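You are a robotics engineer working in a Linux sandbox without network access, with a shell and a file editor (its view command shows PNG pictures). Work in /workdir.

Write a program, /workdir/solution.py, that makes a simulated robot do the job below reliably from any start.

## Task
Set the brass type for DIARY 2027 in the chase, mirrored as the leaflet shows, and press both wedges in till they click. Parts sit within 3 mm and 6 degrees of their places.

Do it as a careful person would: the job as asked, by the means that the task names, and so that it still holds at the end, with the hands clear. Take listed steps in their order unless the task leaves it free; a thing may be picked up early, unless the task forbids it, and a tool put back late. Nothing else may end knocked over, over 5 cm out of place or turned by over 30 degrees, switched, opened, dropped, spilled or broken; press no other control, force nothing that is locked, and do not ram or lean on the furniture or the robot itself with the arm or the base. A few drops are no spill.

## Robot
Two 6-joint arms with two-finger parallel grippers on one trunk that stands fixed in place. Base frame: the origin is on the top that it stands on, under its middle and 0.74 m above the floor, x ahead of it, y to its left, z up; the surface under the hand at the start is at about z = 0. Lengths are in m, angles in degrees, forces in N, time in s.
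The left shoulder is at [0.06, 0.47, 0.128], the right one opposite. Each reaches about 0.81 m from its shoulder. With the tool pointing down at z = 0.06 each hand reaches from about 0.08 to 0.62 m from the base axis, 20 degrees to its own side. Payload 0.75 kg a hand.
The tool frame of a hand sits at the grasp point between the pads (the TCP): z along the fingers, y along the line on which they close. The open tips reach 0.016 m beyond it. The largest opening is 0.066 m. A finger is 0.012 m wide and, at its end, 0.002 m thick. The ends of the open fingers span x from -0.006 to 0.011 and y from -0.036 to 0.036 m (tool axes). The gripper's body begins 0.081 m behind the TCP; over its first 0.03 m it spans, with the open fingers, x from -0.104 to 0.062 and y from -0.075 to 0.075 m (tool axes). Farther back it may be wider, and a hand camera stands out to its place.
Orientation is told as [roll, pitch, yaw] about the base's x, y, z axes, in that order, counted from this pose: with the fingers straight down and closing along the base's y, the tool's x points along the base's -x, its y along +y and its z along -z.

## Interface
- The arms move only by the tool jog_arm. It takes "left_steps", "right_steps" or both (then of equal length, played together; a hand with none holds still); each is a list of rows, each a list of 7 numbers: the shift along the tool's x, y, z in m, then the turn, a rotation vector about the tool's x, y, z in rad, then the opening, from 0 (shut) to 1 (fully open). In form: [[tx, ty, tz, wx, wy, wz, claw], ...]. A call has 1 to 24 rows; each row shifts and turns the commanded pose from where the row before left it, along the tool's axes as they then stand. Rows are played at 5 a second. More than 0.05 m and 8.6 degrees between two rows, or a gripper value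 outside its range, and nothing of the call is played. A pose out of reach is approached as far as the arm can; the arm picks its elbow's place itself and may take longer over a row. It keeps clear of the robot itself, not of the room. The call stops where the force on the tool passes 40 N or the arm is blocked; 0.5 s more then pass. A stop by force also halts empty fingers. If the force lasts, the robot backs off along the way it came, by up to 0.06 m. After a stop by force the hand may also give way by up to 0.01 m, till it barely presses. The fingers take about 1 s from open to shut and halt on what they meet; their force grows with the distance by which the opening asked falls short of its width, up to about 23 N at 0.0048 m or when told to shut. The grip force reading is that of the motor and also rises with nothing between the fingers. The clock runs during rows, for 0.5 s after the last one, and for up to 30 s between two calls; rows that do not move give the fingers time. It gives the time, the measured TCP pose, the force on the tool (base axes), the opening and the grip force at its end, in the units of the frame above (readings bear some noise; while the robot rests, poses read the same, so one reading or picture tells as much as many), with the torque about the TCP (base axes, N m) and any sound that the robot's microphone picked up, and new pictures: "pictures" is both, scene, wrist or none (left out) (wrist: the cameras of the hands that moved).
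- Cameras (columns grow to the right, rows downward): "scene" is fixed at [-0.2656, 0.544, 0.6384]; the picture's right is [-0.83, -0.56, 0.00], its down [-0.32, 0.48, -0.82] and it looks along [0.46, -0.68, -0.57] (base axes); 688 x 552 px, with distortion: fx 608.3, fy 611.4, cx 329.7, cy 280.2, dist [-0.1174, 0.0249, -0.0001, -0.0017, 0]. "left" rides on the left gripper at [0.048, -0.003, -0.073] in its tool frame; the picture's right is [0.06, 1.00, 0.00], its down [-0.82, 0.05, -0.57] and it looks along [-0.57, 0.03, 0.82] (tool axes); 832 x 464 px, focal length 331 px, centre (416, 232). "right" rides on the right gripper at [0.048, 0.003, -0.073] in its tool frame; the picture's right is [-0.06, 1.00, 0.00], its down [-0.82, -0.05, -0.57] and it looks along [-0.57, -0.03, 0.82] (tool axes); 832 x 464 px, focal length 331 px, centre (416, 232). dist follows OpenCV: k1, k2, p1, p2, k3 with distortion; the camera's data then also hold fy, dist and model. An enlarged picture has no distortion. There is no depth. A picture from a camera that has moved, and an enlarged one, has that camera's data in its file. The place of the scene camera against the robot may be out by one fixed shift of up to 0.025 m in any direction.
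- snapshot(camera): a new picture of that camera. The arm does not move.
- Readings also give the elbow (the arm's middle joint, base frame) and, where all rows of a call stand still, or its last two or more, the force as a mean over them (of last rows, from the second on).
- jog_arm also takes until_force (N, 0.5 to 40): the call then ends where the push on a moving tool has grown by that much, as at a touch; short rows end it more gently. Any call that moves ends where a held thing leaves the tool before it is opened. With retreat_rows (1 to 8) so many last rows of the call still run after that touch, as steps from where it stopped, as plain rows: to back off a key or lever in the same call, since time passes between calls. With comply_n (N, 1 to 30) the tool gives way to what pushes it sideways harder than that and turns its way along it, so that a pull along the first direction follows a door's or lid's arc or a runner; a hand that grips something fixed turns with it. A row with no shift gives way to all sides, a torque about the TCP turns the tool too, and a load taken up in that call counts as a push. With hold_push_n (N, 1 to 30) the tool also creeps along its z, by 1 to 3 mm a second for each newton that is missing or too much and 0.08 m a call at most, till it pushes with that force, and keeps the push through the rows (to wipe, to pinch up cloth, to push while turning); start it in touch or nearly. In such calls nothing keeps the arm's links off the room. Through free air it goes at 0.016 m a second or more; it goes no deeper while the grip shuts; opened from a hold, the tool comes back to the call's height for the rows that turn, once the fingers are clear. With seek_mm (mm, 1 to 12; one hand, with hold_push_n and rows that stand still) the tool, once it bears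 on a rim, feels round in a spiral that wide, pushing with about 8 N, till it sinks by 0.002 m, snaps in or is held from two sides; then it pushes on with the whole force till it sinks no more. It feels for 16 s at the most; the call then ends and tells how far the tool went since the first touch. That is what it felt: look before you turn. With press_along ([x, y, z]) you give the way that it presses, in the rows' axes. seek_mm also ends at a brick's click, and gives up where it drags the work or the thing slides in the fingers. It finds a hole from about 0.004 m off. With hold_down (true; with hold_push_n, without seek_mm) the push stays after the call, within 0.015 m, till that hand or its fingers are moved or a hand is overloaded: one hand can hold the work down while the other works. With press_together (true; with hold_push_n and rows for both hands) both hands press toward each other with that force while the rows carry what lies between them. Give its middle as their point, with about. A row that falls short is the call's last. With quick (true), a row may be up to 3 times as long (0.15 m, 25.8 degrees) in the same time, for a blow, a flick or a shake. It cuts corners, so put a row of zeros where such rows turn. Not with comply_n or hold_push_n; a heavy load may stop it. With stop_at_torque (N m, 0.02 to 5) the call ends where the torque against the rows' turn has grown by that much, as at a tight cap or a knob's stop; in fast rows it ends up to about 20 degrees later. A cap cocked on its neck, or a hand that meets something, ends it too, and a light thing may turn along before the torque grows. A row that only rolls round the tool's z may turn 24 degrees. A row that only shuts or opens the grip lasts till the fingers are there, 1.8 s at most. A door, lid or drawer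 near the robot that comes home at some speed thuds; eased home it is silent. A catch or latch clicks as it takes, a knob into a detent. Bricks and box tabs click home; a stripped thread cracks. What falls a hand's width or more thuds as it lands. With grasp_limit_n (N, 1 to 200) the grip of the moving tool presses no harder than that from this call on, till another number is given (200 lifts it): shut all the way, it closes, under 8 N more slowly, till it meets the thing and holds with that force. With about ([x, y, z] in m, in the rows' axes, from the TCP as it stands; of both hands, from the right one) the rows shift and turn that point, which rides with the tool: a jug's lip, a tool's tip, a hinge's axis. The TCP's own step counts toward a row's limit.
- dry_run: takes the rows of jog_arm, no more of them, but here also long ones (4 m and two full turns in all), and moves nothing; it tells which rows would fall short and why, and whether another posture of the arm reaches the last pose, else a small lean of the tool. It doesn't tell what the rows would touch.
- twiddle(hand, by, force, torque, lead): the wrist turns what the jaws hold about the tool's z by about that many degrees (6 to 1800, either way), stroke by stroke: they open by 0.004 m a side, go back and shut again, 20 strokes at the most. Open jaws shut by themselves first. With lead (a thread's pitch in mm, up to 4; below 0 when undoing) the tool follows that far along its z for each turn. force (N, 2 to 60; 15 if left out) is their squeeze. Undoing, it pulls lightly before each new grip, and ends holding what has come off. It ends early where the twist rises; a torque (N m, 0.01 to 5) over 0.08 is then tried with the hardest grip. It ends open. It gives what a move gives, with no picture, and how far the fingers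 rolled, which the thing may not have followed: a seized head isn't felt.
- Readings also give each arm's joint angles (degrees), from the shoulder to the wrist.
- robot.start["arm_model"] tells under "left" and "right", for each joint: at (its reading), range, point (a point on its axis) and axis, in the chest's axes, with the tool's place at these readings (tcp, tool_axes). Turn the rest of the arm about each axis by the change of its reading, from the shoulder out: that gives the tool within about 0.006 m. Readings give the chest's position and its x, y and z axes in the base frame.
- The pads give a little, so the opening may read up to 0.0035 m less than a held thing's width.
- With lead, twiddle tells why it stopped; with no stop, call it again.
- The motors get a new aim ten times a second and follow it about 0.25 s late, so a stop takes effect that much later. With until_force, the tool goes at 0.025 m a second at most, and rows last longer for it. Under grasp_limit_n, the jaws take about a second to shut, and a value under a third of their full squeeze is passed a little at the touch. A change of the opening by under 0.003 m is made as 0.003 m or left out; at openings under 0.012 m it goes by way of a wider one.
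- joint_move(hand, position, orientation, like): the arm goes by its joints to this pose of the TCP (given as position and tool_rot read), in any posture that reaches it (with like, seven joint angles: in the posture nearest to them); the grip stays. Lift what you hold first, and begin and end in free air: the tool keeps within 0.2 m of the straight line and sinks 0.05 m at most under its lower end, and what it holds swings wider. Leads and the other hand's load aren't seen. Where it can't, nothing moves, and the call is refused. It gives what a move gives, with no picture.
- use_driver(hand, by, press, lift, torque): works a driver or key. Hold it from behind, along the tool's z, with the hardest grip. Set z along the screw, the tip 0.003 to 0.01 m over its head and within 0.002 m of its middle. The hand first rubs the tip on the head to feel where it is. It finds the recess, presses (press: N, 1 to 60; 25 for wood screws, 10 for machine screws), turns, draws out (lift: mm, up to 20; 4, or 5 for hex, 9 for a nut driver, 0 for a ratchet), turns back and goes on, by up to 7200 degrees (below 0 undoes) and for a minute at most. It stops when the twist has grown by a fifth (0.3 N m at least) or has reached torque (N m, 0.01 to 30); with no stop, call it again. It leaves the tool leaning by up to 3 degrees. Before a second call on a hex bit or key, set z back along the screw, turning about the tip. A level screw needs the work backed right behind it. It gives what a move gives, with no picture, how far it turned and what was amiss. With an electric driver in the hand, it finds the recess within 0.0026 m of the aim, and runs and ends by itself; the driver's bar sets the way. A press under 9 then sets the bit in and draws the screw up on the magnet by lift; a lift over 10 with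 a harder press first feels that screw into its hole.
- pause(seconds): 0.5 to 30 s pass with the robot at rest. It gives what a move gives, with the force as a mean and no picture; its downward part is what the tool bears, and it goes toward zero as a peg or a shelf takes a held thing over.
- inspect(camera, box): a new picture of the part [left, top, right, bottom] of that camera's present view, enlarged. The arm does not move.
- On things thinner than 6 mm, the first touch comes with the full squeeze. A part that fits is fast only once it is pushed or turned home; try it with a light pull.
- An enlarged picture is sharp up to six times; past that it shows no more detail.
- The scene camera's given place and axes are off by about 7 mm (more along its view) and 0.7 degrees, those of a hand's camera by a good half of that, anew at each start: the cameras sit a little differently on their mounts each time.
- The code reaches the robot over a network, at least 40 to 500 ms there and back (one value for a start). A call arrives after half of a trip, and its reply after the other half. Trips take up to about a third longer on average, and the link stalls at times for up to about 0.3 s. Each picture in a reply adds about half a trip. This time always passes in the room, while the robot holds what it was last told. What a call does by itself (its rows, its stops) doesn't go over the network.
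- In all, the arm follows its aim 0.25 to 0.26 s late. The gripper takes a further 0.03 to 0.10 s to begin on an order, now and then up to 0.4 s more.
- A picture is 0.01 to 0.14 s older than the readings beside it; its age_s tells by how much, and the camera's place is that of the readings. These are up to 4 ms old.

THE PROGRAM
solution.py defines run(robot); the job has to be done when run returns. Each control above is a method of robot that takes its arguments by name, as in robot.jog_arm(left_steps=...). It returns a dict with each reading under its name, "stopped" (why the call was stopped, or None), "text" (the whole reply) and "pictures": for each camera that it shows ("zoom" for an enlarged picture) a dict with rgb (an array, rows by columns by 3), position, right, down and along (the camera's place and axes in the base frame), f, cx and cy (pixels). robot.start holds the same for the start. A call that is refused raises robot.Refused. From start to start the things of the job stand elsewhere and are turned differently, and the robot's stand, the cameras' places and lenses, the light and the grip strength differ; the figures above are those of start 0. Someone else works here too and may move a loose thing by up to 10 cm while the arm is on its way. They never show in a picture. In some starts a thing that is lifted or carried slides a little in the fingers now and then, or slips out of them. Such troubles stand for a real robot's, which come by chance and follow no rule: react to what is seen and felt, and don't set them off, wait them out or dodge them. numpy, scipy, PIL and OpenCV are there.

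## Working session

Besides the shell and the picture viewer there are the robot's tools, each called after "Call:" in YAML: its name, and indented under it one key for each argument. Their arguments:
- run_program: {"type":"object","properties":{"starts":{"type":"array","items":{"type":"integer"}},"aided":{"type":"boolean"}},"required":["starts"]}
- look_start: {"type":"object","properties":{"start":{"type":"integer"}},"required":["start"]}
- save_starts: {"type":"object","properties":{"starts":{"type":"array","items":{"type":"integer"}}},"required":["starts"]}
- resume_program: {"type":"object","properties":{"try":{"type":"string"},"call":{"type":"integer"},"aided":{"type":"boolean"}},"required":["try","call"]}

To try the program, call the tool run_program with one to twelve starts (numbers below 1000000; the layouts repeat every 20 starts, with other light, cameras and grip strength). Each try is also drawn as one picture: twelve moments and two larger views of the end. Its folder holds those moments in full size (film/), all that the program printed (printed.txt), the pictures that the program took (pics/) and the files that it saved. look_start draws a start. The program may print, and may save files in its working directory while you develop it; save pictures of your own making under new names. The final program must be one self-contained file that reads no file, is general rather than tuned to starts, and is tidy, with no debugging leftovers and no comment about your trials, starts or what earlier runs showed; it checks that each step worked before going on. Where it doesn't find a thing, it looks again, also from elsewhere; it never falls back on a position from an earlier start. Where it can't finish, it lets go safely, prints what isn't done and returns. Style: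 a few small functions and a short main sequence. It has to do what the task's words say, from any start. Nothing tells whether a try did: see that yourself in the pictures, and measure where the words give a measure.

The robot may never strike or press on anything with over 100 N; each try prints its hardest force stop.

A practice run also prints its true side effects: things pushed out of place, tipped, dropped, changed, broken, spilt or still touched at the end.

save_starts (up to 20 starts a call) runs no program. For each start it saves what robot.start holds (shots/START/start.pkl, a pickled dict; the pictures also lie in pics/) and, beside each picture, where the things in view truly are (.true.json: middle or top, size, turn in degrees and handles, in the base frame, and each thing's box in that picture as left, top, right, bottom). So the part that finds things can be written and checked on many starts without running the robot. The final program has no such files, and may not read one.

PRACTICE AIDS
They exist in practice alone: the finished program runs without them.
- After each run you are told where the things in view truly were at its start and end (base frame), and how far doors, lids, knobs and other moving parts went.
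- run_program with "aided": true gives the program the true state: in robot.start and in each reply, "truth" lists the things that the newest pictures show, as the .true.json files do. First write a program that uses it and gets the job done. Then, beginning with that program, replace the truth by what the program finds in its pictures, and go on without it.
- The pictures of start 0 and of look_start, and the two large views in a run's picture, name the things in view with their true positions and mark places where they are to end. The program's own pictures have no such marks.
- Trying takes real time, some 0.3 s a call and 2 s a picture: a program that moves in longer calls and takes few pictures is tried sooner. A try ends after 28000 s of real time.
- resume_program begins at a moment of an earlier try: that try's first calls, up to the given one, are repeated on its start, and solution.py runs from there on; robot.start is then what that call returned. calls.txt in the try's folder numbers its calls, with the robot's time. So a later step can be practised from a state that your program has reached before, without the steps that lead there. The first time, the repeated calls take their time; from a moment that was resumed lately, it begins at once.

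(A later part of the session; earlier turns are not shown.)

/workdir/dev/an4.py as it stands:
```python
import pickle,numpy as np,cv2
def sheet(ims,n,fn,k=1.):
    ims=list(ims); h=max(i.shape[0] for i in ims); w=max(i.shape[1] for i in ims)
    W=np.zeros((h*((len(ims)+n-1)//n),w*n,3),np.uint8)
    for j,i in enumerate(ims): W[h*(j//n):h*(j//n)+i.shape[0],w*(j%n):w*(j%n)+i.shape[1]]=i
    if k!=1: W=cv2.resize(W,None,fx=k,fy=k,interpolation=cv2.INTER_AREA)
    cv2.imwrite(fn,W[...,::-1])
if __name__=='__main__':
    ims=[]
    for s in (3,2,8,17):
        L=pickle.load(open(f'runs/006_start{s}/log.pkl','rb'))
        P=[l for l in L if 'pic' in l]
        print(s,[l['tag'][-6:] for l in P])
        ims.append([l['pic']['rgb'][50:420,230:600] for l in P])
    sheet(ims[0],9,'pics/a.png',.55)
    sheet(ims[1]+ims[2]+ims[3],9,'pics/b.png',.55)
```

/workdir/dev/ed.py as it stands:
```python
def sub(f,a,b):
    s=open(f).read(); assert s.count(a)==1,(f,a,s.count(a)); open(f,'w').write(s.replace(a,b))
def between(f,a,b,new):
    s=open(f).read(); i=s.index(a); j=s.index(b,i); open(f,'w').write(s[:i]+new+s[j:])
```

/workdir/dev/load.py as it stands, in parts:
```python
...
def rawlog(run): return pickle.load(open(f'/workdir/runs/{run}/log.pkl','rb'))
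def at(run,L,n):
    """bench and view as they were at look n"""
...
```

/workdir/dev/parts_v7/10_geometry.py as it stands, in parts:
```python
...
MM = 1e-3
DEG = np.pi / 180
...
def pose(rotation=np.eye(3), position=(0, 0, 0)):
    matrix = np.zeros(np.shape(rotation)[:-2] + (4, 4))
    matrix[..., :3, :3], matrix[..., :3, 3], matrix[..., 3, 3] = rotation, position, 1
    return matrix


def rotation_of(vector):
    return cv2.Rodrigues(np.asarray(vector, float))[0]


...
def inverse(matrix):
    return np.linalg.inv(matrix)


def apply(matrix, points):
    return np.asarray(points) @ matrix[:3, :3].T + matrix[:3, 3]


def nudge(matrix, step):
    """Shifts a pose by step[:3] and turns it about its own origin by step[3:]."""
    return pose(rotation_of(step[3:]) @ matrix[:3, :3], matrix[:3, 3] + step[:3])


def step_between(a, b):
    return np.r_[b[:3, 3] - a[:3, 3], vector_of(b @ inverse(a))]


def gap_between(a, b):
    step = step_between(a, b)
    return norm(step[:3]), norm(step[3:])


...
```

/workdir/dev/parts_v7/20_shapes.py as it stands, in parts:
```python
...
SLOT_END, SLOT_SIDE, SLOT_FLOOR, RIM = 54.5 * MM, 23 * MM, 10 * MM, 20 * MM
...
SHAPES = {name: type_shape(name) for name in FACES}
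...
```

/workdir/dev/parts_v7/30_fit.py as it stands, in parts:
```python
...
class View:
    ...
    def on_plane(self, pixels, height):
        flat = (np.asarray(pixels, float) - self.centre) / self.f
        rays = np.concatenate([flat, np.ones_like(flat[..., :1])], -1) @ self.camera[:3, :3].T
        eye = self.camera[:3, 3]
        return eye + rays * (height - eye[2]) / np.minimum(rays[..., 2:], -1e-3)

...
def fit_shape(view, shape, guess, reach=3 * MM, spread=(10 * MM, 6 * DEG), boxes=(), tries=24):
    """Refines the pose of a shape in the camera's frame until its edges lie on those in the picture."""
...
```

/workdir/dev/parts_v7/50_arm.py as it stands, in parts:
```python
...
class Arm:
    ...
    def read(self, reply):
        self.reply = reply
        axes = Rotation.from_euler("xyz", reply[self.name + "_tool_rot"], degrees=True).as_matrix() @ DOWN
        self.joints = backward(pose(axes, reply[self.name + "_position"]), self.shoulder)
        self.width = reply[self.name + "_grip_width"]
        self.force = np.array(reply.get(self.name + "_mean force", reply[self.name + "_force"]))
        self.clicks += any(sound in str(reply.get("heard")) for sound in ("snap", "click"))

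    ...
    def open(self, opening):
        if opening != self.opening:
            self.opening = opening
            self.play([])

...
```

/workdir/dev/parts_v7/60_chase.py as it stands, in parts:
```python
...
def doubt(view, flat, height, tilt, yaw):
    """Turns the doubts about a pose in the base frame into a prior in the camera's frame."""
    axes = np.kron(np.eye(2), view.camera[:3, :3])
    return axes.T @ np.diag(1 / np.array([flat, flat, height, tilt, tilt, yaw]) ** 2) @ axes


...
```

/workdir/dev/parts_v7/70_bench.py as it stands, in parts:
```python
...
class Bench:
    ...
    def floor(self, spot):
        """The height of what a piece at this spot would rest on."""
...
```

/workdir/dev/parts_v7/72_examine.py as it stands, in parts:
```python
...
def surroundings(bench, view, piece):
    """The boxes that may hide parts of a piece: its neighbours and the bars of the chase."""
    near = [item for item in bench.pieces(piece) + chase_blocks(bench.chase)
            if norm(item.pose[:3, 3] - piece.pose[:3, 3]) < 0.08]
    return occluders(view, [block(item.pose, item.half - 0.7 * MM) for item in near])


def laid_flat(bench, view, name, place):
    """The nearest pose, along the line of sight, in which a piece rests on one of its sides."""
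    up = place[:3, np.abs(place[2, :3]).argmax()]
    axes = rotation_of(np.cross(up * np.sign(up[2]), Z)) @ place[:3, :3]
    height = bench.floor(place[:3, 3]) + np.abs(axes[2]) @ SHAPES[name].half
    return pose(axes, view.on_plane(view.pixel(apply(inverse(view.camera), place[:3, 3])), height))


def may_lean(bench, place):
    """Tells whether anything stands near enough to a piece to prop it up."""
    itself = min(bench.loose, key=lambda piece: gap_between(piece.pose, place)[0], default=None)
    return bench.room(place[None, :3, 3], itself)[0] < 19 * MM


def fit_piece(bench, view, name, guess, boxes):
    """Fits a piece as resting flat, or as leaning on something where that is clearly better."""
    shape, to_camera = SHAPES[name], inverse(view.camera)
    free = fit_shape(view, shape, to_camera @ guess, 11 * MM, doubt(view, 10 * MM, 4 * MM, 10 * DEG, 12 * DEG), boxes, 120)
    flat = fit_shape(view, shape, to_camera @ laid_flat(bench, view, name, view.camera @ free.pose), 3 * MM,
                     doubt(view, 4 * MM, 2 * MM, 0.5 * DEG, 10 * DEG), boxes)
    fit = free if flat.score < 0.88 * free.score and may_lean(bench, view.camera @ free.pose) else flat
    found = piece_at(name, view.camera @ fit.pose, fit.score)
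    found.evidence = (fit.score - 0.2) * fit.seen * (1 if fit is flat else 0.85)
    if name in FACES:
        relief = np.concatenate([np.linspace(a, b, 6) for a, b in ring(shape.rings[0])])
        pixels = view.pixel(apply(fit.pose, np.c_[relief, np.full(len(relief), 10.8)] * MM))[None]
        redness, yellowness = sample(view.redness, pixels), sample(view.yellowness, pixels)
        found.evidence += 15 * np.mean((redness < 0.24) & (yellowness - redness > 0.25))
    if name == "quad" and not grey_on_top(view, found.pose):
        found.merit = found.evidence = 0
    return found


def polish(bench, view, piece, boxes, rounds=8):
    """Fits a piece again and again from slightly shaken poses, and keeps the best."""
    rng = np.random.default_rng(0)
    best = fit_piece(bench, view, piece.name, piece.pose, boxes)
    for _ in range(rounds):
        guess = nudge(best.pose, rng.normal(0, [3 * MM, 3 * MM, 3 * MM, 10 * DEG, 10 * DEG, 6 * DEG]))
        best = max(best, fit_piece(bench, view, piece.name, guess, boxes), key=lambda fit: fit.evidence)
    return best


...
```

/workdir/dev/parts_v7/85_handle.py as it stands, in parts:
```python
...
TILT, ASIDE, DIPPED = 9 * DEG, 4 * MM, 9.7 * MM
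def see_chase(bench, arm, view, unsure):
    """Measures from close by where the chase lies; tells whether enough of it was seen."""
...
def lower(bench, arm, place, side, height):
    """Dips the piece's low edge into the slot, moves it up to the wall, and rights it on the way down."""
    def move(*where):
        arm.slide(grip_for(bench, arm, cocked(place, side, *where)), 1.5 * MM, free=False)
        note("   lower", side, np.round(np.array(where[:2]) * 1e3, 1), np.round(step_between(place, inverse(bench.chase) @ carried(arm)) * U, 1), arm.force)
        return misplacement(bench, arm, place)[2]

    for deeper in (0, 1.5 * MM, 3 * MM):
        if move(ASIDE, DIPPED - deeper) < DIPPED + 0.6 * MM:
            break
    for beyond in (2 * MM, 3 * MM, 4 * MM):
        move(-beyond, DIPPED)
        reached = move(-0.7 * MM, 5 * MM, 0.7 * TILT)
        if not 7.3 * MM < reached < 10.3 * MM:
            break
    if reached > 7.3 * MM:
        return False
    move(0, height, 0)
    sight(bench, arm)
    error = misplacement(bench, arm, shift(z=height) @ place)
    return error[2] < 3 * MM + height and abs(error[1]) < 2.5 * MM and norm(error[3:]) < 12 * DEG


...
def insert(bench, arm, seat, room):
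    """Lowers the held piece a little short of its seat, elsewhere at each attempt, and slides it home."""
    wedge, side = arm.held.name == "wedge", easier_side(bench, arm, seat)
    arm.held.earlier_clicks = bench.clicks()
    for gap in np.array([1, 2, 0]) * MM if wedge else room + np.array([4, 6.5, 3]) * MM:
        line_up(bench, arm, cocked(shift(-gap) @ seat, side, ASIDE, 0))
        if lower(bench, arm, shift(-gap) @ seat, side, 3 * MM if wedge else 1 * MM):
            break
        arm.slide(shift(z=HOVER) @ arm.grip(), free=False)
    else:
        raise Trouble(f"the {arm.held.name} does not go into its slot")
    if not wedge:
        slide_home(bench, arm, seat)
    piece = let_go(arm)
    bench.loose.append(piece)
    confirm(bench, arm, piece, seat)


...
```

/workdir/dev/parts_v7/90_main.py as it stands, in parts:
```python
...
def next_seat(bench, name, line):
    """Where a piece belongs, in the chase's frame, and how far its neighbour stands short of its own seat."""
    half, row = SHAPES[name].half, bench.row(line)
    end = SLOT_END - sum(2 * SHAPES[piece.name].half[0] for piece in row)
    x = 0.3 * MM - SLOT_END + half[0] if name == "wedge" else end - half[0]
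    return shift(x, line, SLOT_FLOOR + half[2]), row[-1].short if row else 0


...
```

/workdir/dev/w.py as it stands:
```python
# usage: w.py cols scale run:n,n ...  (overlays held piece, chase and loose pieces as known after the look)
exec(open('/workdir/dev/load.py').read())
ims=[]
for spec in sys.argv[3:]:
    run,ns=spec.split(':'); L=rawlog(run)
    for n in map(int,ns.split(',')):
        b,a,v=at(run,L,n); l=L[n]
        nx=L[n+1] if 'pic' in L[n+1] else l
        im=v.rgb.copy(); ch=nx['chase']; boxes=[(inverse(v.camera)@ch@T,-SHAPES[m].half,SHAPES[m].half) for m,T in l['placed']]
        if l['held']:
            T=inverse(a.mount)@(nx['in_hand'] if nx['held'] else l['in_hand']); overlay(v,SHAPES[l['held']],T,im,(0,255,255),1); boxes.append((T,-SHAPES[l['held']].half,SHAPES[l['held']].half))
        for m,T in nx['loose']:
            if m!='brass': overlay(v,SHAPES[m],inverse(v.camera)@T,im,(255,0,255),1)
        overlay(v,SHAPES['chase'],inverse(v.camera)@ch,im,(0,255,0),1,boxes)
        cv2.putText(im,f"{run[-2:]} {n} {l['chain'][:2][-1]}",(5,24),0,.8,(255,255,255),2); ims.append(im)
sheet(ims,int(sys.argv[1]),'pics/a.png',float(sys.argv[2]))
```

```bash
cd /workdir && cat dev/t40.py; python - <<'E'
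import glob,re,collections
import numpy as np
stats=collections.defaultdict(list)
for f in sorted(glob.glob('runs/02[1-7]_*/notes.txt')):
    name=None; seq=[]
    for l in open(f):
        m=re.match(r'(\S+) (left|right) \[.*\] (seat|stop)',l)
        if m:
            if seq: stats[name].append((f,seq))
            name=m.group(1); seq=[]
        m=re.match(r'\s+lower (-?1) \[(.*?)\] \[(.*?)\] \[(.*?)\]',l)
        if m: seq.append((np.array(m.group(2).split(),float),np.array(m.group(3).split(),float),int(m.group(1))))
    if seq: stats[name].append((f,seq))
for n,v in stats.items():
    att=[sum(1 for s in seq if s[0][0]==4 and s[0][1]==9.7) for f,seq in v]
    right=[sum(1 for s in seq if s[0][0]==-0.7) for f,seq in v]
    print(n,len(v),'attempts',collections.Counter(att),'rightings',collections.Counter(right))
print()
for f,seq in stats['wedge']:
    r=[s for s in seq if s[0][0]==-0.7]; d=[s for s in seq if s[0][0]==4]; w=[s for s in seq if s[0][0]<=-2]; e=[s for s in seq if s[0][0]==0]
    if len(r)>1 or r[0][1][2]>6.5: print(f[5:17],'dip',[s[1][2] for s in d][:3],'wall',[(s[1][1]*-s[2],s[1][2]) for s in w][:3],'right',[(s[1][0],s[1][2]) for s in r][:4],'end',[(s[1][0],s[1][2]) for s in e])
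E
```

```text
import re,glob,sys,numpy as np
np.set_printoptions(suppress=True,linewidth=200)
for r in sys.argv[1:]:
    R=[];E=[]
    for f in glob.glob(f'/workdir/runs/{r}_*/notes.txt'):
        for l in open(f):
            if l.startswith('   lower'):
                v=[float(x) for x in re.findall(r'-?\d+\.?\d*',l)]; R.append([v[1],v[2],v[3],v[4]*v[0],v[5]])
            if l.startswith('   error'): E.append([float(x) for x in re.findall(r'-?\d+\.?\d*',l)])
    R=np.array(R); print(r,'line_up sd',np.round(np.std(E,0),2),len(E))
    for a,h in ((4,9.7),(-2,9.7),(-.7,5),(0,1),(0,3)):
        m=R[(R[:,0]==a)&(R[:,1]==h)][:,2:]; print('  ',a,h,len(m),'mean',np.round(m.mean(0),1),'sd',np.round(m.std(0),1),'min',m.min(0),'max',m.max(0))
D 48 attempts Counter({1: 48}) rightings Counter({1: 48})
I 49 attempts Counter({1: 48, 2: 1}) rightings Counter({1: 47, 3: 1, 2: 1})
A 47 attempts Counter({1: 46, 3: 1}) rightings Counter({1: 46, 3: 1})
R 45 attempts Counter({1: 45}) rightings Counter({1: 44, 3: 1})
Y 45 attempts Counter({1: 43, 3: 1, 2: 1}) rightings Counter({1: 42, 2: 2, 9: 1})
2 84 attempts Counter({1: 80, 2: 3, 3: 1}) rightings Counter({1: 79, 2: 3, 3: 1, 4: 1})
0 41 attempts Counter({1: 41}) rightings Counter({1: 41})
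7 40 attempts Counter({1: 39, 2: 1}) rightings Counter({1: 39, 3: 1})
quad 41 attempts Counter({1: 35, 3: 3, 2: 3}) rightings Counter({1: 35, 4: 3, 3: 1, 7: 1, 9: 1})
wedge 83 attempts Counter({1: 72, 3: 6, 2: 5}) rightings Counter({1: 67, 2: 7, 3: 4, 4: 2, 7: 2, 0: 1})

021_start57/ dip [np.float64(10.9), np.float64(9.0), np.float64(9.9)] wall [(np.float64(6.9), np.float64(11.7)), (np.float64(3.2), np.float64(10.3))] right [(np.float64(1.8), np.float64(10.5)), (np.float64(0.8), np.float64(5.6))] end [(np.float64(1.0), np.float64(3.8))]
021_start63/ dip [np.float64(9.9)] wall [(np.float64(2.9), np.float64(11.5)), (np.float64(2.9), np.float64(10.7))] right [(np.float64(-0.9), np.float64(8.5)), (np.float64(-0.2), np.float64(7.2))] end [(np.float64(0.7), np.float64(4.0))]
021_start64/ dip [np.float64(10.9), np.float64(9.5)] wall [(np.float64(3.7), np.float64(10.3)), (np.float64(3.3), np.float64(9.9))] right [(np.float64(-0.9), np.float64(10.1)), (np.float64(-0.0), np.float64(5.6))] end [(np.float64(0.6), np.float64(2.9))]
021_start67/ dip [np.float64(10.1), np.float64(9.2)] wall [(np.float64(3.0), np.float64(10.5)), (np.float64(4.6), np.float64(10.6)), (np.float64(6.0), np.float64(10.7))] right [(np.float64(1.3), np.float64(10.2)), (np.float64(1.2), np.float64(10.2)), (np.float64(0.9), np.float64(10.2)), (np.float64(1.4), np.float64(3.7))] end [(np.float64(1.5), np.float64(0.1))]
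021_start68/ dip [np.float64(9.4), np.float64(9.3), np.float64(9.8)] wall [(np.float64(2.0), np.float64(9.1)), (np.float64(3.0), np.float64(10.3)), (np.float64(2.9), np.float64(10.3))] right [(np.float64(-0.7), np.float64(6.1)), (np.float64(0.2), np.float64(6.8)), (np.float64(-0.8), np.float64(6.8))] end [(np.float64(-1.6), np.float64(7.7)), (np.float64(-0.8), np.float64(8.1)), (np.float64(-1.9), np.float64(8.1))]
021_start81/ dip [np.float64(10.6), np.float64(9.6)] wall [(np.float64(2.4), np.float64(10.3))] right [(np.float64(-0.3), np.float64(7.0))] end [(np.float64(0.1), np.float64(5.4))]
023_start65/ dip [np.float64(9.9)] wall [(np.float64(2.8), np.float64(9.0))] right [(np.float64(0.8), np.float64(7.1))] end [(np.float64(0.8), np.float64(6.9))]
024_start66/ dip [np.float64(10.8), np.float64(10.4), np.float64(10.2)] wall [(np.float64(3.2), np.float64(9.7)), (np.float64(2.8), np.float64(8.8))] right [(np.float64(-0.0), np.float64(7.4)), (np.float64(0.3), np.float64(4.6))] end [(np.float64(-0.2), np.float64(4.3))]
024_start70/ dip [np.float64(11.7), np.float64(11.5), np.float64(11.4)] wall [(np.float64(-3.0), np.float64(11.6)), (np.float64(-1.3), np.float64(13.8))] right [(np.float64(-1.6), np.float64(11.2)), (np.float64(-3.5), np.float64(13.2))] end []
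024_start70/ dip [np.float64(8.1)] wall [(np.float64(1.9), np.float64(8.0))] right [(np.float64(0.4), np.float64(7.2))] end [(np.float64(0.2), np.float64(6.0))]Traceback (most recent call last):
  File "<stdin>", line 21, in <module>
IndexError: list index out of range
```

```bash
cd /workdir && cat > dev/t50.py <<'E'
import glob,re,collections,sys
import numpy as np
np.set_printoptions(suppress=True,linewidth=220,legacy='1.25')
stats=collections.defaultdict(list)
for f in sorted(sum([glob.glob(f'/workdir/runs/{r}_*/notes.txt') for r in sys.argv[1:]],[])):
    name=None; seq=[]
    for l in open(f):
        m=re.match(r'(\S+) (left|right) \[.*\] (seat|stop)',l)
        if m:
            if seq: stats[name].append((f.split('/')[-2],seq))
            name=m.group(1); seq=[]
        m=re.match(r'\s+lower (-?1) \[(.*?)\] \[(.*?)\] \[(.*?)\]',l)
        if m: seq.append((np.array(m.group(2).split(),float),np.array(m.group(3).split(),float),int(m.group(1))))
    if seq: stats[name].append((f.split('/')[-2],seq))
groups={'type':sum([v for n,v in stats.items() if n not in('quad','wedge')],[]),'quad':stats['quad'],'wedge':stats['wedge']}
for n,v in groups.items():
    att=[sum(1 for a,b in zip([None]+seq,seq) if b[0][0]==4 and (a is None or a[0][0]!=4)) for f,seq in v]
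    print(n,len(v),'attempts',dict(collections.Counter(att)))
    rows=[]
    for f,seq in v:
        k=next((i for i,s in enumerate(seq) if s[0][0]<-1),None)
        if k is None or k+1>=len(seq): continue
        rows.append([seq[k-1][1][2],seq[k][1][2],-seq[k][1][1]*seq[k][2],seq[k+1][1][0],-seq[k+1][1][1]*seq[k][2],seq[k+1][1][2]])
    rows=np.array(rows); print('  dip z, wall z, wall y, right x, y, z: mean',np.round(rows.mean(0),1),'sd',np.round(rows.std(0),1))
    bad=rows[:,5]>7.3
    print('  first righting failed',bad.sum()); print(rows[bad])
E
python dev/t50.py 021 023 024 025 026 027
```

```text
type 379 attempts {1: 370, 2: 6, 3: 3}
  dip z, wall z, wall y, right x, y, z: mean [9.3 9.3 1.9 0.1 1.  5.4] sd [0.5 1.1 0.6 1.  0.5 1.1]
  first righting failed 11
[[ 9.5  9.3  2.1  1.4  1.4  8.2]
 [ 8.6 12.4  3.1  1.5  3.1 11.7]
 [ 9.  11.8  2.6 -2.9 -2.5 11.2]
 [ 9.4  8.6  2.   3.2  1.6  7.6]
 [ 8.3  9.6  1.9  4.5 -1.6  8.8]
 [ 8.6 15.   9.9 -0.6  6.2 11.1]
 [ 8.9  6.7  1.5 -2.   1.4  9. ]
 [ 8.5  6.9  1.5 -1.1  1.4  7.6]
 [ 8.1 10.8  4.3 -0.6  2.6 10.6]
 [ 8.8 11.7  6.1 -1.5  5.7 11. ]
 [ 9.2  6.8  1.4 -0.9  1.3  8.1]]
quad 40 attempts {1: 34, 3: 3, 2: 3}
  dip z, wall z, wall y, right x, y, z: mean [9.1 9.4 2.  0.3 1.1 5.9] sd [0.8 1.5 0.7 1.2 0.6 1.7]
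  first righting failed 6
[[ 9.1 13.5  5.3  2.4  3.8 10.3]
 [ 8.3 11.9  2.4  2.3  1.2  9.8]
 [ 9.   7.9  1.4 -2.1  1.   8. ]
 [10.3  9.6  1.9  1.5  1.   8.9]
 [ 9.6 10.8  3.5 -2.   2.3 10.2]
 [ 9.6 10.4  3.5 -1.4  2.7  9.7]]
wedge 81 attempts {1: 70, 2: 5, 3: 6}
  dip z, wall z, wall y, right x, y, z: mean [9.2 9.5 2.8 0.2 1.6 6.2] sd [1.2 1.4 1.2 0.9 1.1 1.9]
  first righting failed 13
[[ 9.  11.7  6.9  1.8  6.  10.5]
 [ 9.9 11.5  2.9 -0.9  1.8  8.5]
 [ 9.5 10.3  3.7 -0.9  2.7 10.1]
 [10.1 10.5  3.   1.3  3.9 10.2]
 [10.2  9.7  3.2 -0.   2.4  7.4]
 [11.4 11.6 -3.  -1.6 -3.3 11.2]
 [13.  13.2 -0.6  1.9 -0.2 12.7]
 [ 9.8  8.7  2.6 -0.1  1.6  7.4]
 [ 8.2 11.4  4.8 -2.   3.2 11.1]
 [ 9.7 10.8  4.6 -0.3  3.6 10.1]
 [ 9.4  9.3  2.7 -0.1  1.7  7.5]
 [10.  11.2  3.8 -1.1  3.4 10.4]
 [ 9.8  9.3  2.7 -0.5  2.   7.8]]
```

```bash
cd /workdir && grep -n "placed\|TROUBLE" runs/027_start79/notes.txt | head; sed -n '/^def at(/,/^$/p' dev/load.py; sed -n '/^def rawlog/,/^$/p' dev/load.py; cat dev/ed.py
```

```text
24:   placed 37 D 0.51 [-0.1  0.2  0.7 -0.  -0.1  0.2]
45:   placed 46 I 0.46 [  3.1   0.1   1.   -1.  -16.1   0.3]
47:   placed 47 I 0.57 [  2.7   1.8   0.6   7.4 -13.6   1.2]
48:TROUBLE the I does not sit in its place 359 269
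52:TROUBLE the I does not lie as it did 373 269
79:   placed 61 I 0.42 [-0.3  0.3  1.  -0.  -0.1  0. ]
103:   placed 72 A 0.48 [-0.5  0.4  1.3 -0.1 -0.1  0.2]
125:   placed 81 R 0.49 [-0.   0.3  0.7 -0.2  0.   0.1]
146:   placed 90 Y 0.46 [-0.1  0.3  1.3 -0.2  0.2 -0.1]
167:   placed 99 2 0.58 [-0.3  0.4 -0.2  0.  -0.1  0.2]
def at(run,L,n):
    """bench and view as they were at look n"""
    l=dict(L[n]); l['pic']=dict(l['pic']); l['pic']['rgb']=cv2.imdecode(l['pic']['rgb'],1) if l['pic']['rgb'].ndim<3 else l['pic']['rgb']
    b=Bench(FakeRobot(0)); arms={a.name:a for a in b.arms}; b.unseen=[]; b.trays=L[-1]['trays']; b.leaflet=L[-1]['leaflet']
    for x in L[:n+1]: a=arms[x['h']]; a.mount,a.offsets,a.tip,a.joints,a.width=x['mount'],x['offsets'],x['tip'],x['joints'],x['width']
    v=views_of([l],arms)[0]; v.number=n; b.busy=a; b.chase=l['chase']
    b.placed=[piece_at(m,T,1) for m,T in l['placed']]; b.loose=[piece_at(m,T,1) for m,T in l['loose']]
    if l['held']: a.held,a.in_hand=piece_at(l['held'],np.eye(4),1),l['in_hand']
    return b,a,v
def rawlog(run): return pickle.load(open(f'/workdir/runs/{run}/log.pkl','rb'))
def at(run,L,n):
    """bench and view as they were at look n"""
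    l=dict(L[n]); l['pic']=dict(l['pic']); l['pic']['rgb']=cv2.imdecode(l['pic']['rgb'],1) if l['pic']['rgb'].ndim<3 else l['pic']['rgb']
    b=Bench(FakeRobot(0)); arms={a.name:a for a in b.arms}; b.unseen=[]; b.trays=L[-1]['trays']; b.leaflet=L[-1]['leaflet']
    for x in L[:n+1]: a=arms[x['h']]; a.mount,a.offsets,a.tip,a.joints,a.width=x['mount'],x['offsets'],x['tip'],x['joints'],x['width']
    v=views_of([l],arms)[0]; v.number=n; b.busy=a; b.chase=l['chase']
    b.placed=[piece_at(m,T,1) for m,T in l['placed']]; b.loose=[piece_at(m,T,1) for m,T in l['loose']]
    if l['held']: a.held,a.in_hand=piece_at(l['held'],np.eye(4),1),l['in_hand']
    return b,a,v
def sub(f,a,b):
    s=open(f).read(); assert s.count(a)==1,(f,a,s.count(a)); open(f,'w').write(s.replace(a,b))
def between(f,a,b,new):
    s=open(f).read(); i=s.index(a); j=s.index(b,i); open(f,'w').write(s[:i]+new+s[j:])
```

```bash
cd /workdir && sed -n 26,62p runs/027_start79/notes.txt | cut -c1-140; python dev/w.py 2 1 027_start79:46,47 >/dev/null 2>&1; ls -la pics/a.png
```

```text
I left [188.6 171.2  12.5  -0.2  -0.  -22.3] seat [-0. -0. -1.] 317
   hover 40 0.47 [ 0.4  0.3 -0.3  0.1 -0.1 -0.3]
   gripped 0.0243 [-0.7 -0.  -0.3  0.   0.   0. ]
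   held 41 0.49 0.54 35 [-0.1 -0.  -0.6  0.1  0.4  0. ] 0.0243
   held 42 0.53 0.53 35 [ 0.1 -0.  -0.2  0.   0.2  0.1] 0.0243
   chase 42 0.54 83 [ 0.08  0.31  0.11 -0.06 -0.04  0.1 ]
   held 43 0.52 0.52 35 [ 0.   0.  -0.  -0.   0.1  0. ] 0.0243
   chase 43 0.48 70 [ 0.05 -0.37  0.2  -0.05  0.01  0.03]
   held 44 0.53 0.53 35 [ 0.   0.  -0.1 -0.1  0.1 -0. ] 0.0243
   chase 44 0.43 62 [ 0.17  0.04 -0.08 -0.04 -0.01  0.07]
   error [-0.29  0.32  0.06  0.19  0.09  0.04]
   lower -1 [4.  9.7] [-0.1 -2.   9.1 -9.1  0.1  0. ] [-0.32  0.5   1.85]
   lower -1 [-2.   9.7] [ 0.4  1.5  9.  -9.1  0.2  0. ] [-4.96  5.59 -0.57]
   lower -1 [-0.7  5. ] [ 1.2  0.7  4.8 -6.6 -0.1 -0. ] [ 2.09 -5.23 -0.55]
   lower -1 [0. 1.] [-0.1  0.1  0.8 -0.2 -0.3 -0. ] [ 2.4  -5.3  -0.82]
   held 45 0.54 0.53 35 [ 0. -0.  0.  0.  0. -0.] 0.0243
   chase 45 0.43 43 [-0.04 -0.01  0.27 -0.05  0.08 -0.08]
   home [-0.5  0.1  0.4 -0.  -0.   0. ] [-2.98  6.29  0.18]
   chase 46 0.51 83 [-0.08 -0.1  -0.21  0.21 -0.09 -0.15]
   placed 46 I 0.46 [  3.1   0.1   1.   -1.  -16.1   0.3]
   chase 47 0.55 98 [-0.13  0.25 -0.12  0.01  0.02 -0.03]
   placed 47 I 0.57 [  2.7   1.8   0.6   7.4 -13.6   1.2]
TROUBLE the I does not sit in its place 359 269
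   chase 48 0.61 183 [ 0.39 -0.14 -0.2  -0.17  0.02  0.14]
I left [280.7   8.6  21.8   7.4 -13.4 -90.6] seat [ 0.13 -0.15 -0.98] 365
   hover 49 0.47 [-1.3  2.7  0.3 13.5  7.3 -1. ]
TROUBLE the I does not lie as it did 373 269
   chase 50 0.6 183 [-0.18  0.45 -0.02  0.    0.    0.02]
   chase 51 0.6 136 [-0.16 -0.35  0.32  0.15 -0.04 -0.02]
   odd 51 0.07
   chase 52 0.59 164 [ 0.77 -0.04  0.22 -0.06 -0.08  0.04]
   odd 52 0.31
   stayed 53 I 0.4
   examine I 54 [24.] [0.46] [279.1  10.1  21.8  -1.4  -5.4 -90.8]
I left [279.1  10.1  21.8  -1.4  -5.4 -90.8] seat [-0.03 -0.09 -1.  ] 390
   hover 55 0.44 [ 0.3  1.3  0.1  5.4 -1.5  0.1]
   gripped 0.0248 [0.2 0.  0.8 0.  0.  0. ]
-rw-r--r-- 1 agent agent 828240 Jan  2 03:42 pics/a.png
```

View /workdir/pics/a.png

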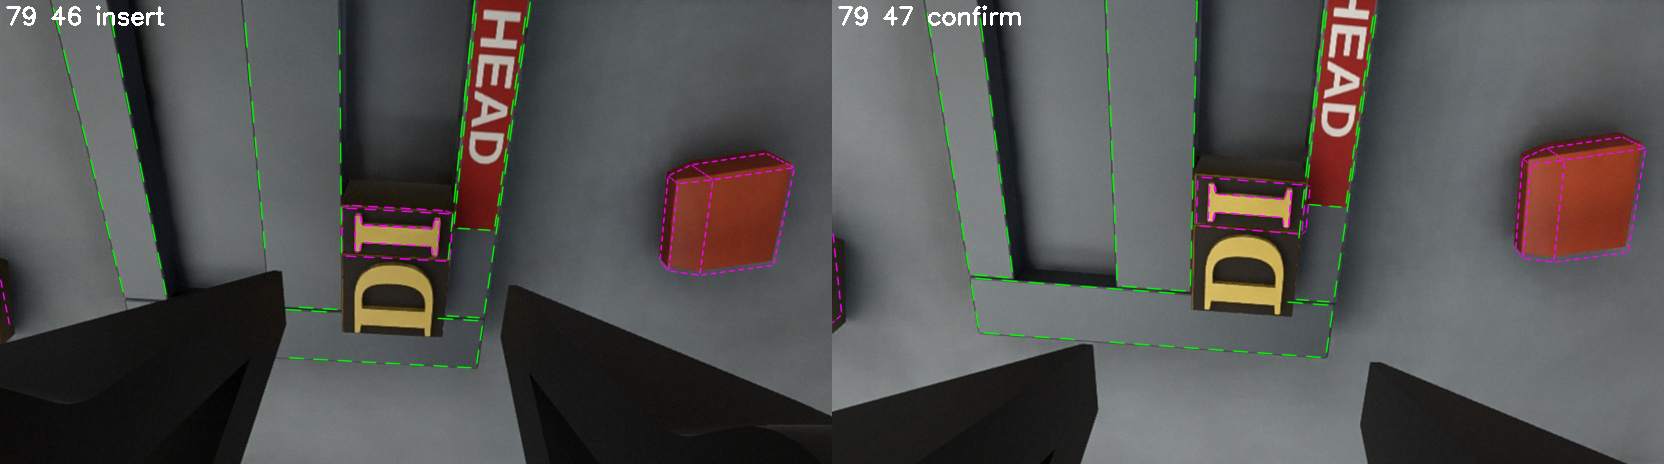

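```bash
cd /workdir && cat > dev/t51.py <<'E'
exec(open('/workdir/dev/load.py').read())
run='027_start79'; L=rawlog(run)
for n in (46,47):
    b,a,v=at(run,L,n); note=lambda *a:None
    piece=[p for p in b.loose if p.name=='I'][0]
    seat,_=next_seat(b,'I',SLOT_SIDE)
    see_chase(b,a,v,2*MM); boxes=surroundings(b,v,piece); shape=SHAPES['I']; tc=inverse(v.camera)
    rng=np.random.default_rng(0)
    for k in range(6):
        guess=b.chase@seat
        if k: guess=nudge(guess,rng.normal(0,[3*MM]*3+[10*DEG,10*DEG,6*DEG]))
        free=fit_shape(v,shape,tc@guess,11*MM,doubt(v,10*MM,4*MM,10*DEG,12*DEG),boxes,120)
        flat=fit_shape(v,shape,tc@laid_flat(b,v,'I',v.camera@free.pose),3*MM,doubt(v,4*MM,2*MM,.5*DEG,10*DEG),boxes)
        print(n,[(round(f.score,2),round(f.seen),round((f.score-.2)*f.seen,1),np.round(step_between(seat,inverse(b.chase)@v.camera@f.pose)*U,1)) for f in (free,flat)])
E
python dev/t51.py
```

```text
46 [(np.float64(0.42), 42, np.float64(9.2), array([-0.5,  0.2,  1.2, -0.6,  0.8,  0. ])), (np.float64(0.4), 42, np.float64(8.4), array([-0.3,  0.3,  1.3, -0.1, -0.1,  0.1]))]
46 [(np.float64(0.39), 44, np.float64(8.4), array([-0.7,  1.5,  1.9,  6. ,  0.6,  1.8])), (np.float64(0.4), 42, np.float64(8.4), array([-0.3,  0.3,  1.3, -0.1, -0.1,  0.1]))]
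46 [(np.float64(0.42), 41, np.float64(9.1), array([ 1.3,  1.3,  1. ,  4.8, -7.4,  1.3])), (np.float64(0.4), 42, np.float64(8.4), array([-0.3,  0.3,  1.2, -0.1, -0.1,  0.1]))]
46 [(np.float64(0.24), 33, np.float64(1.5), array([ 2.3, -3.1, -2.2,  4. , -6.6,  1.3])), (np.float64(0.21), 40, np.float64(0.3), array([-0.4, -4. ,  1.4, -0.1, -0.2,  0.1]))]
46 [(np.float64(0.45), 41, np.float64(10.1), array([-0.5,  1. ,  1.1,  3.4,  0.8,  1.2])), (np.float64(0.4), 42, np.float64(8.4), array([-0.3,  0.3,  1.3, -0.1, -0.1,  0.1]))]
46 [(np.float64(0.45), 42, np.float64(10.3), array([  3.2,   0.4,   0.7,   0.3, -16. ,   0.4])), (np.float64(0.25), 38, np.float64(2.1), array([ 3.1,  0.3,  0.9, -0.1, -0.4,  0.2]))]
47 [(np.float64(0.41), 42, np.float64(8.5), array([-0.3,  1. ,  1. ,  3.4,  0.5,  0.9])), (np.float64(0.41), 42, np.float64(8.7), array([-0.2,  0.3,  1. , -0.1, -0.1,  0.2]))]
47 [(np.float64(0.39), 44, np.float64(8.5), array([-0.2,  1.4,  1.7,  5.3, -1. ,  1.1])), (np.float64(0.41), 42, np.float64(8.7), array([-0.2,  0.3,  1. , -0.1, -0.1,  0.2]))]
47 [(np.float64(0.21), 42, np.float64(0.3), array([ -4. ,   5.9,  -1.5,   9.6, -15.1,   1.3])), (np.float64(0.14), 40, np.float64(-2.3), array([-4. ,  3.8,  0.3,  0.1, -0.4, -0. ]))]
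47 [(np.float64(0.42), 41, np.float64(9.2), array([ 0.8,  0.1, -0. , -1.6, -3.4, -0.2])), (np.float64(0.41), 42, np.float64(8.7), array([-0.2,  0.3,  1. , -0.1, -0.1,  0.1]))]
47 [(np.float64(0.41), 42, np.float64(8.6), array([-0.6,  1.5,  1.7,  6. ,  0.8,  1.3])), (np.float64(0.41), 42, np.float64(8.7), array([-0.2,  0.3,  1. , -0.1, -0.1,  0.2]))]
47 [(np.float64(0.56), 30, np.float64(10.8), array([  2.6,   1.3,   0.5,   4.8, -12.8,   1. ])), (np.float64(0.41), 42, np.float64(8.6), array([-0.1,  0.4,  0.9, -0.1, -0.3,  0.1]))]
```

```bash
cd /workdir && python - <<'E'
exec(open('dev/ed.py').read())
f='parts/72_examine.py'
between(f,'def laid_flat','def may_lean','''def laid_flat(bench, view, name, place):
    """The pose in which a piece rests on one of its sides, with its top at the same spot of the picture."""
    axis = np.abs(place[2, :3]).argmax()
    up, half = place[:3, axis] * np.sign(place[2, axis]), SHAPES[name].half[axis]
    pixel = view.pixel(apply(inverse(view.camera), place[:3, 3] + half * up))
    top = view.on_plane(pixel, bench.floor(place[:3, 3]) + 2 * half)
    return pose(rotation_of(np.cross(up, Z)) @ place[:3, :3], top - half * Z)


''')
sub(f,'''    fit = free if flat.score < 0.88 * free.score and may_lean(bench, view.camera @ free.pose) else flat
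''','''    better = flat.score < 0.88 * free.score and flat.score * flat.seen < free.score * free.seen
    fit = free if better and may_lean(bench, view.camera @ free.pose) else flat
''')
E
cat > dev/t52.py <<'E'
# old against new fit_piece on logged hover and placed views
import multiprocessing as mp
exec(open('/workdir/dev/load.py').read())
note=lambda *a:None
new=(laid_flat,fit_piece)
src=open('/workdir/dev/parts_v7/72_examine.py').read()
exec(src[src.index('def laid_flat'):src.index('def polish')]); old=(laid_flat,fit_piece)
import re
def job(run):
    global laid_flat,fit_piece
    L=rawlog(run); out=[]; name=None
    for l in open(f'/workdir/runs/{run}/notes.txt'):
        m=re.match(r'(\S+) (left|right) \[(.*?)\] (seat|stop)',l)
        if m: name=m.group(1); where=np.array(m.group(3).split(),float)[:3]*1e-3
        m=re.match(r'\s+(hover|placed) (\d+)',l)
        if not m: continue
        n=int(m.group(2)); b,a,v=at(run,L,n)
        c=[p for p in b.loose if p.name==name]
        if not c: continue
        piece=min(c,key=lambda p:norm(p.pose[:3,3]-where)) if m.group(1)=='hover' else c[-1]
        boxes=surroundings(b,v,piece); r=[]
        for laid_flat,fit_piece in (old,new): r.append(polish(b,v,piece,boxes,6))
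        d=gap_between(r[0].pose,r[1].pose); tilt=[np.degrees(np.arccos(min(1,np.abs(x.pose[2,:3]).max()))) for x in r]
        out.append((run,n,m.group(1),name,round(d[0]*1e3,1),round(np.degrees(d[1]),1),np.round(tilt,1),np.round([x.merit for x in r],2),np.round([x.evidence for x in r],1)))
    return out
runs=[p.split('/')[-2] for r in sys.argv[1:] for p in sorted(glob.glob(f'/workdir/runs/{r}_*/log.pkl'))]
with mp.Pool(4) as P: R=sum(P.map(job,runs,1),[])
print(len(R),'views; tilted old/new',[(np.array([r[6][k] for r in R])>4).sum() for k in (0,1)])
for r in R:
    if r[4]>1.2 or r[5]>3: print(*r)
E
nproc; time OMP_NUM_THREADS=1 OPENBLAS_NUM_THREADS=1 python dev/t52.py 026 027
```

```text
2
536 views; tilted old/new [np.int64(9), np.int64(7)]
026_start46 178 hover 0 11.0 18.1 [0.1 0.1] [0.16 0.12] [ 1.  -0.7]
026_start46 185 hover 0 21.7 2.2 [0.2 0.1] [0.16 0.15] [2.7 1. ]
026_start46 191 hover 0 7.0 7.4 [0.1 0.1] [0.13 0.11] [1.4 0.8]
026_start46 240 hover 0 0.2 4.5 [0.  0.1] [0.14 0.14] [0.6 0.9]
026_start69 254 hover quad 3.1 0.3 [0.2 0.1] [0.43 0.35] [9.2 6.1]
026_start70 82 placed I 2.0 8.3 [8.2 0.2] [0.61 0.48] [27.1 26.7]
026_start70 132 hover Y 4.4 4.9 [0.5 0.2] [0.31 0.28] [21.4 17.5]
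026_start74 137 hover Y 7.7 0.2 [0.  0.1] [0. 0.] [-9.  -8.8]
026_start75 95 hover Y 6.0 2.1 [0.1 0.2] [0. 0.] [-11.3 -11.3]
027_start76 51 hover A 2.2 9.9 [22.3 12.8] [0.01 0.01] [-10.9 -10.9]
027_start79 46 placed I 3.6 16.0 [15.9  0.1] [0.44 0.4 ] [23.7 23.5]
027_start79 61 placed I 3.4 15.3 [15.2  0.1] [0.47 0.42] [24.4 24. ]
027_start79 120 hover 7 9.2 3.8 [0.2 0. ] [0. 0.] [-9.7 -9.7]
027_start82 46 placed I 2.0 6.9 [0.2 6.7] [0.45 0.51] [25.2 25.3]
027_start84 31 hover D 22.9 1.1 [0.1 0. ] [0. 0.] [-12.6 -12.7]
027_start92 48 hover A 4.3 3.8 [0. 0.] [0. 0.] [-11.8 -11.8]
027_start93 49 hover A 6.5 3.4 [0. 0.] [0. 0.] [-11.9 -11.9]
real	1m56.879s
user	3m47.800s
sys	0m1.064s
```

```bash
cd /workdir && python - <<'E'
exec(open('dev/ed.py').read())
f='parts/72_examine.py'
between(f,'def laid_flat','def may_lean','''def laid_flat(bench, view, name, place):
    """Two poses in which a piece rests on one of its sides: with its middle, or its top, at the same spot of the picture."""
    axis = np.abs(place[2, :3]).argmax()
    up, half = place[:3, axis] * np.sign(place[2, axis]), SHAPES[name].half[axis]
    for rise in (0, half):
        pixel = view.pixel(apply(inverse(view.camera), place[:3, 3] + rise * up))
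        spot = view.on_plane(pixel, bench.floor(place[:3, 3]) + half + rise)
        yield pose(rotation_of(np.cross(up, Z)) @ place[:3, :3], spot - rise * Z)


''')
between(f,'    flat = fit_shape(view, shape, to_camera @ laid_flat','    better =','''    flat = max((fit_shape(view, shape, to_camera @ place, 3 * MM, doubt(view, 4 * MM, 2 * MM, 0.5 * DEG, 10 * DEG), boxes)
                for place in laid_flat(bench, view, name, view.camera @ free.pose)), key=lambda fit: fit.score)
''')
E
sed -i 's/mp.Pool(4)/mp.Pool(2)/' dev/t52.py; time OMP_NUM_THREADS=1 OPENBLAS_NUM_THREADS=1 python dev/t52.py 026 027 | grep -v "\[0\. 0\.\]"
```

```text
536 views; tilted old/new [np.int64(9), np.int64(6)]
026_start46 185 hover 0 21.9 2.2 [0.2 0.1] [0.16 0.16] [2.7 1.3]
026_start46 240 hover 0 24.5 1.8 [0.  0.1] [0.14 0.15] [0.6 0.9]
026_start70 82 placed I 1.9 8.3 [8.2 0.2] [0.61 0.48] [27.1 26.7]
027_start76 51 hover A 8.8 22.4 [22.3  0.1] [0.01 0.01] [-10.9 -11.4]
027_start77 160 placed wedge 1.4 2.9 [2.9 0.1] [0.59 0.52] [23.1 22.2]
027_start79 46 placed I 3.6 16.0 [15.9  0.1] [0.44 0.4 ] [23.7 23.5]
027_start79 61 placed I 3.4 15.3 [15.2  0.1] [0.47 0.42] [24.4 24. ]
027_start82 46 placed I 2.0 6.8 [0.2 6.6] [0.45 0.51] [25.2 25.3]
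real	2m12.621s
user	4m12.985s
sys	0m0.886s
```

```bash
cd /workdir && python - <<'E'
import glob,re,collections,numpy as np
d=collections.defaultdict(list)
for f in glob.glob('runs/02[1-7]_*/notes.txt'):
    for l in open(f):
        m=re.match(r'\s+placed \d+ (\S+) (\S+) \[(.*?)\]',l)
        if m: d[m.group(1)].append(float(m.group(3).split()[0]))
for n,v in d.items(): print(n,len(v),np.round(np.percentile(v,[0,3,10,50,90,100]),1))
E
awk 'length>124{print FILENAME":"FNR": "length}' parts/*.py | head -30
```

```text
D 48 [-0.9 -0.8 -0.5 -0.   0.2  0.5]
I 52 [-6.2 -4.7 -4.2 -1.  -0.3  3.1]
A 46 [-1.5 -0.8 -0.6 -0.2  0.1  0.3]
R 45 [-1.3 -1.1 -0.7 -0.2  0.2  0.5]
Y 44 [-2.5 -0.8 -0.7 -0.1  0.2  1.7]
2 83 [-4.  -0.7 -0.5  0.2  1.   1.5]
0 41 [-1.  -0.9 -0.6  0.3  0.6  1. ]
7 40 [-1.3 -0.5 -0.4  0.9  1.4  1.7]
quad 40 [-0.8 -0.3 -0.1  1.   1.5  1.6]
wedge 81 [-9.7 -1.  -0.5  0.1  0.8 10.4]
parts/72_examine.py:20: 125
parts/72_examine.py:128: 132
parts/85_handle.py:27: 174
parts/85_handle.py:97: 139
parts/85_handle.py:166: 156
parts/85_handle.py:223: 126
parts/87_fallen.py:15: 126
parts/87_fallen.py:76: 137
parts/87_fallen.py:97: 125
parts/90_main.py:76: 171
```

```bash
cd /workdir && python - <<'E'
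exec(open('dev/ed.py').read())
f='parts/85_handle.py'
sub(f,'move(-beyond, DIPPED)','move(-beyond, DIPPED - 0.7 * MM)')
sub(f,'np.array([1, 2, 0]) * MM if wedge','np.array([0.2, 1.5, -0.5]) * MM if wedge')
E
python dev/build.py; awk 'length>120{print FNR": "$0}' solution.py; python -m pyflakes solution.py 2>&1 | head
```

```text
1961 lines
219: SHAPES.update(quad=quad_shape(), wedge=wedge_shape(), chase=chase_shape(), brass=SimpleNamespace(half=np.full(3, 13 * MM)))
387:     bend = np.arccos(np.clip((x * x + y * y + z * z - UPPER_ARM ** 2 - FOREARM ** 2) / (2 * UPPER_ARM * FOREARM), -1, 1))
443:         for x, y, side in itertools.product(np.linspace(x0 + radius, x1 - radius, 3), (y0 + radius, y1 - radius), (1, -1)):
481:     return np.minimum(hand_clearance(arm.grip(joints), arm.opening, blocks, load), forearm_clearance(arm, joints, blocks))
697:         finger = np.array([[x, y, -height] for height in (0, 70) for x, y in itertools.product(*finger_section(height))])
751:         fits.append(fit_shape(view, finger_shape(FULL_OPENING), inverse(arm.mount), 9 * MM, (6 * MM, 0.3 * DEG), tries=200))
867:     likeness = images @ standardised(cv2.GaussianBlur(from_above(view, shine, PATCH + centre[:2], height)[0], (0, 0), 0.6))
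1186:     """Two poses in which a piece rests on one of its sides: with its middle, or its top, at the same spot of the picture."""
1204:     free = fit_shape(view, shape, to_camera @ guess, 11 * MM, doubt(view, 10 * MM, 4 * MM, 10 * DEG, 12 * DEG), boxes, 120)
1205:     flat = max((fit_shape(view, shape, to_camera @ place, 3 * MM, doubt(view, 4 * MM, 2 * MM, 0.5 * DEG, 10 * DEG), boxes)
1234:     best = max((fit_piece(bench, view, "quad", shift(*spot[:2], bench.floor(spot + Z) + 10 * MM) @ turn(Z, yaw * DEG), ())
1300:     if not (believable(best) and bench.open_ground(best.pose[:3, 3])) or (name == "quad" and (faint or best.merit < 0.42)):
1389:     """Poses in which a piece could be set down: the handiest way up, as it lies now, or any way if it is upside down."""
1420:         return regrasp_cost + 2 * norm(place[:3, 3] - bench.chase[:3, 3]) + (taking + here).min() + (here + onward).min()
1645:     error = min((step_between(seat @ twin, inverse(bench.chase) @ found.pose) for twin in SHAPES[piece.name].twins), key=norm)
1672:     """Brings shut fingers, by sight, over a spot in the chase's frame; gives the arm and the grip's pose at that spot."""
1734:         place = fit_shape(view, shape, to_camera @ piece.pose, 5 * MM, doubt(view, 2 * MM, 0.5 * MM, 0.5 * DEG, 2 * DEG)).pose
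1787:     arm, grip, opening = plain_grip(bench, bench.arms, [(*piece.pose[:2, 3], z * MM) for z in (4, 14, 24, 30, 37)], blocks)
1814:             bench.loose = [other for other in bench.loose if other.name not in (name, "brass") or not together(other, piece)]
python3.13: No module named pyflakes
```

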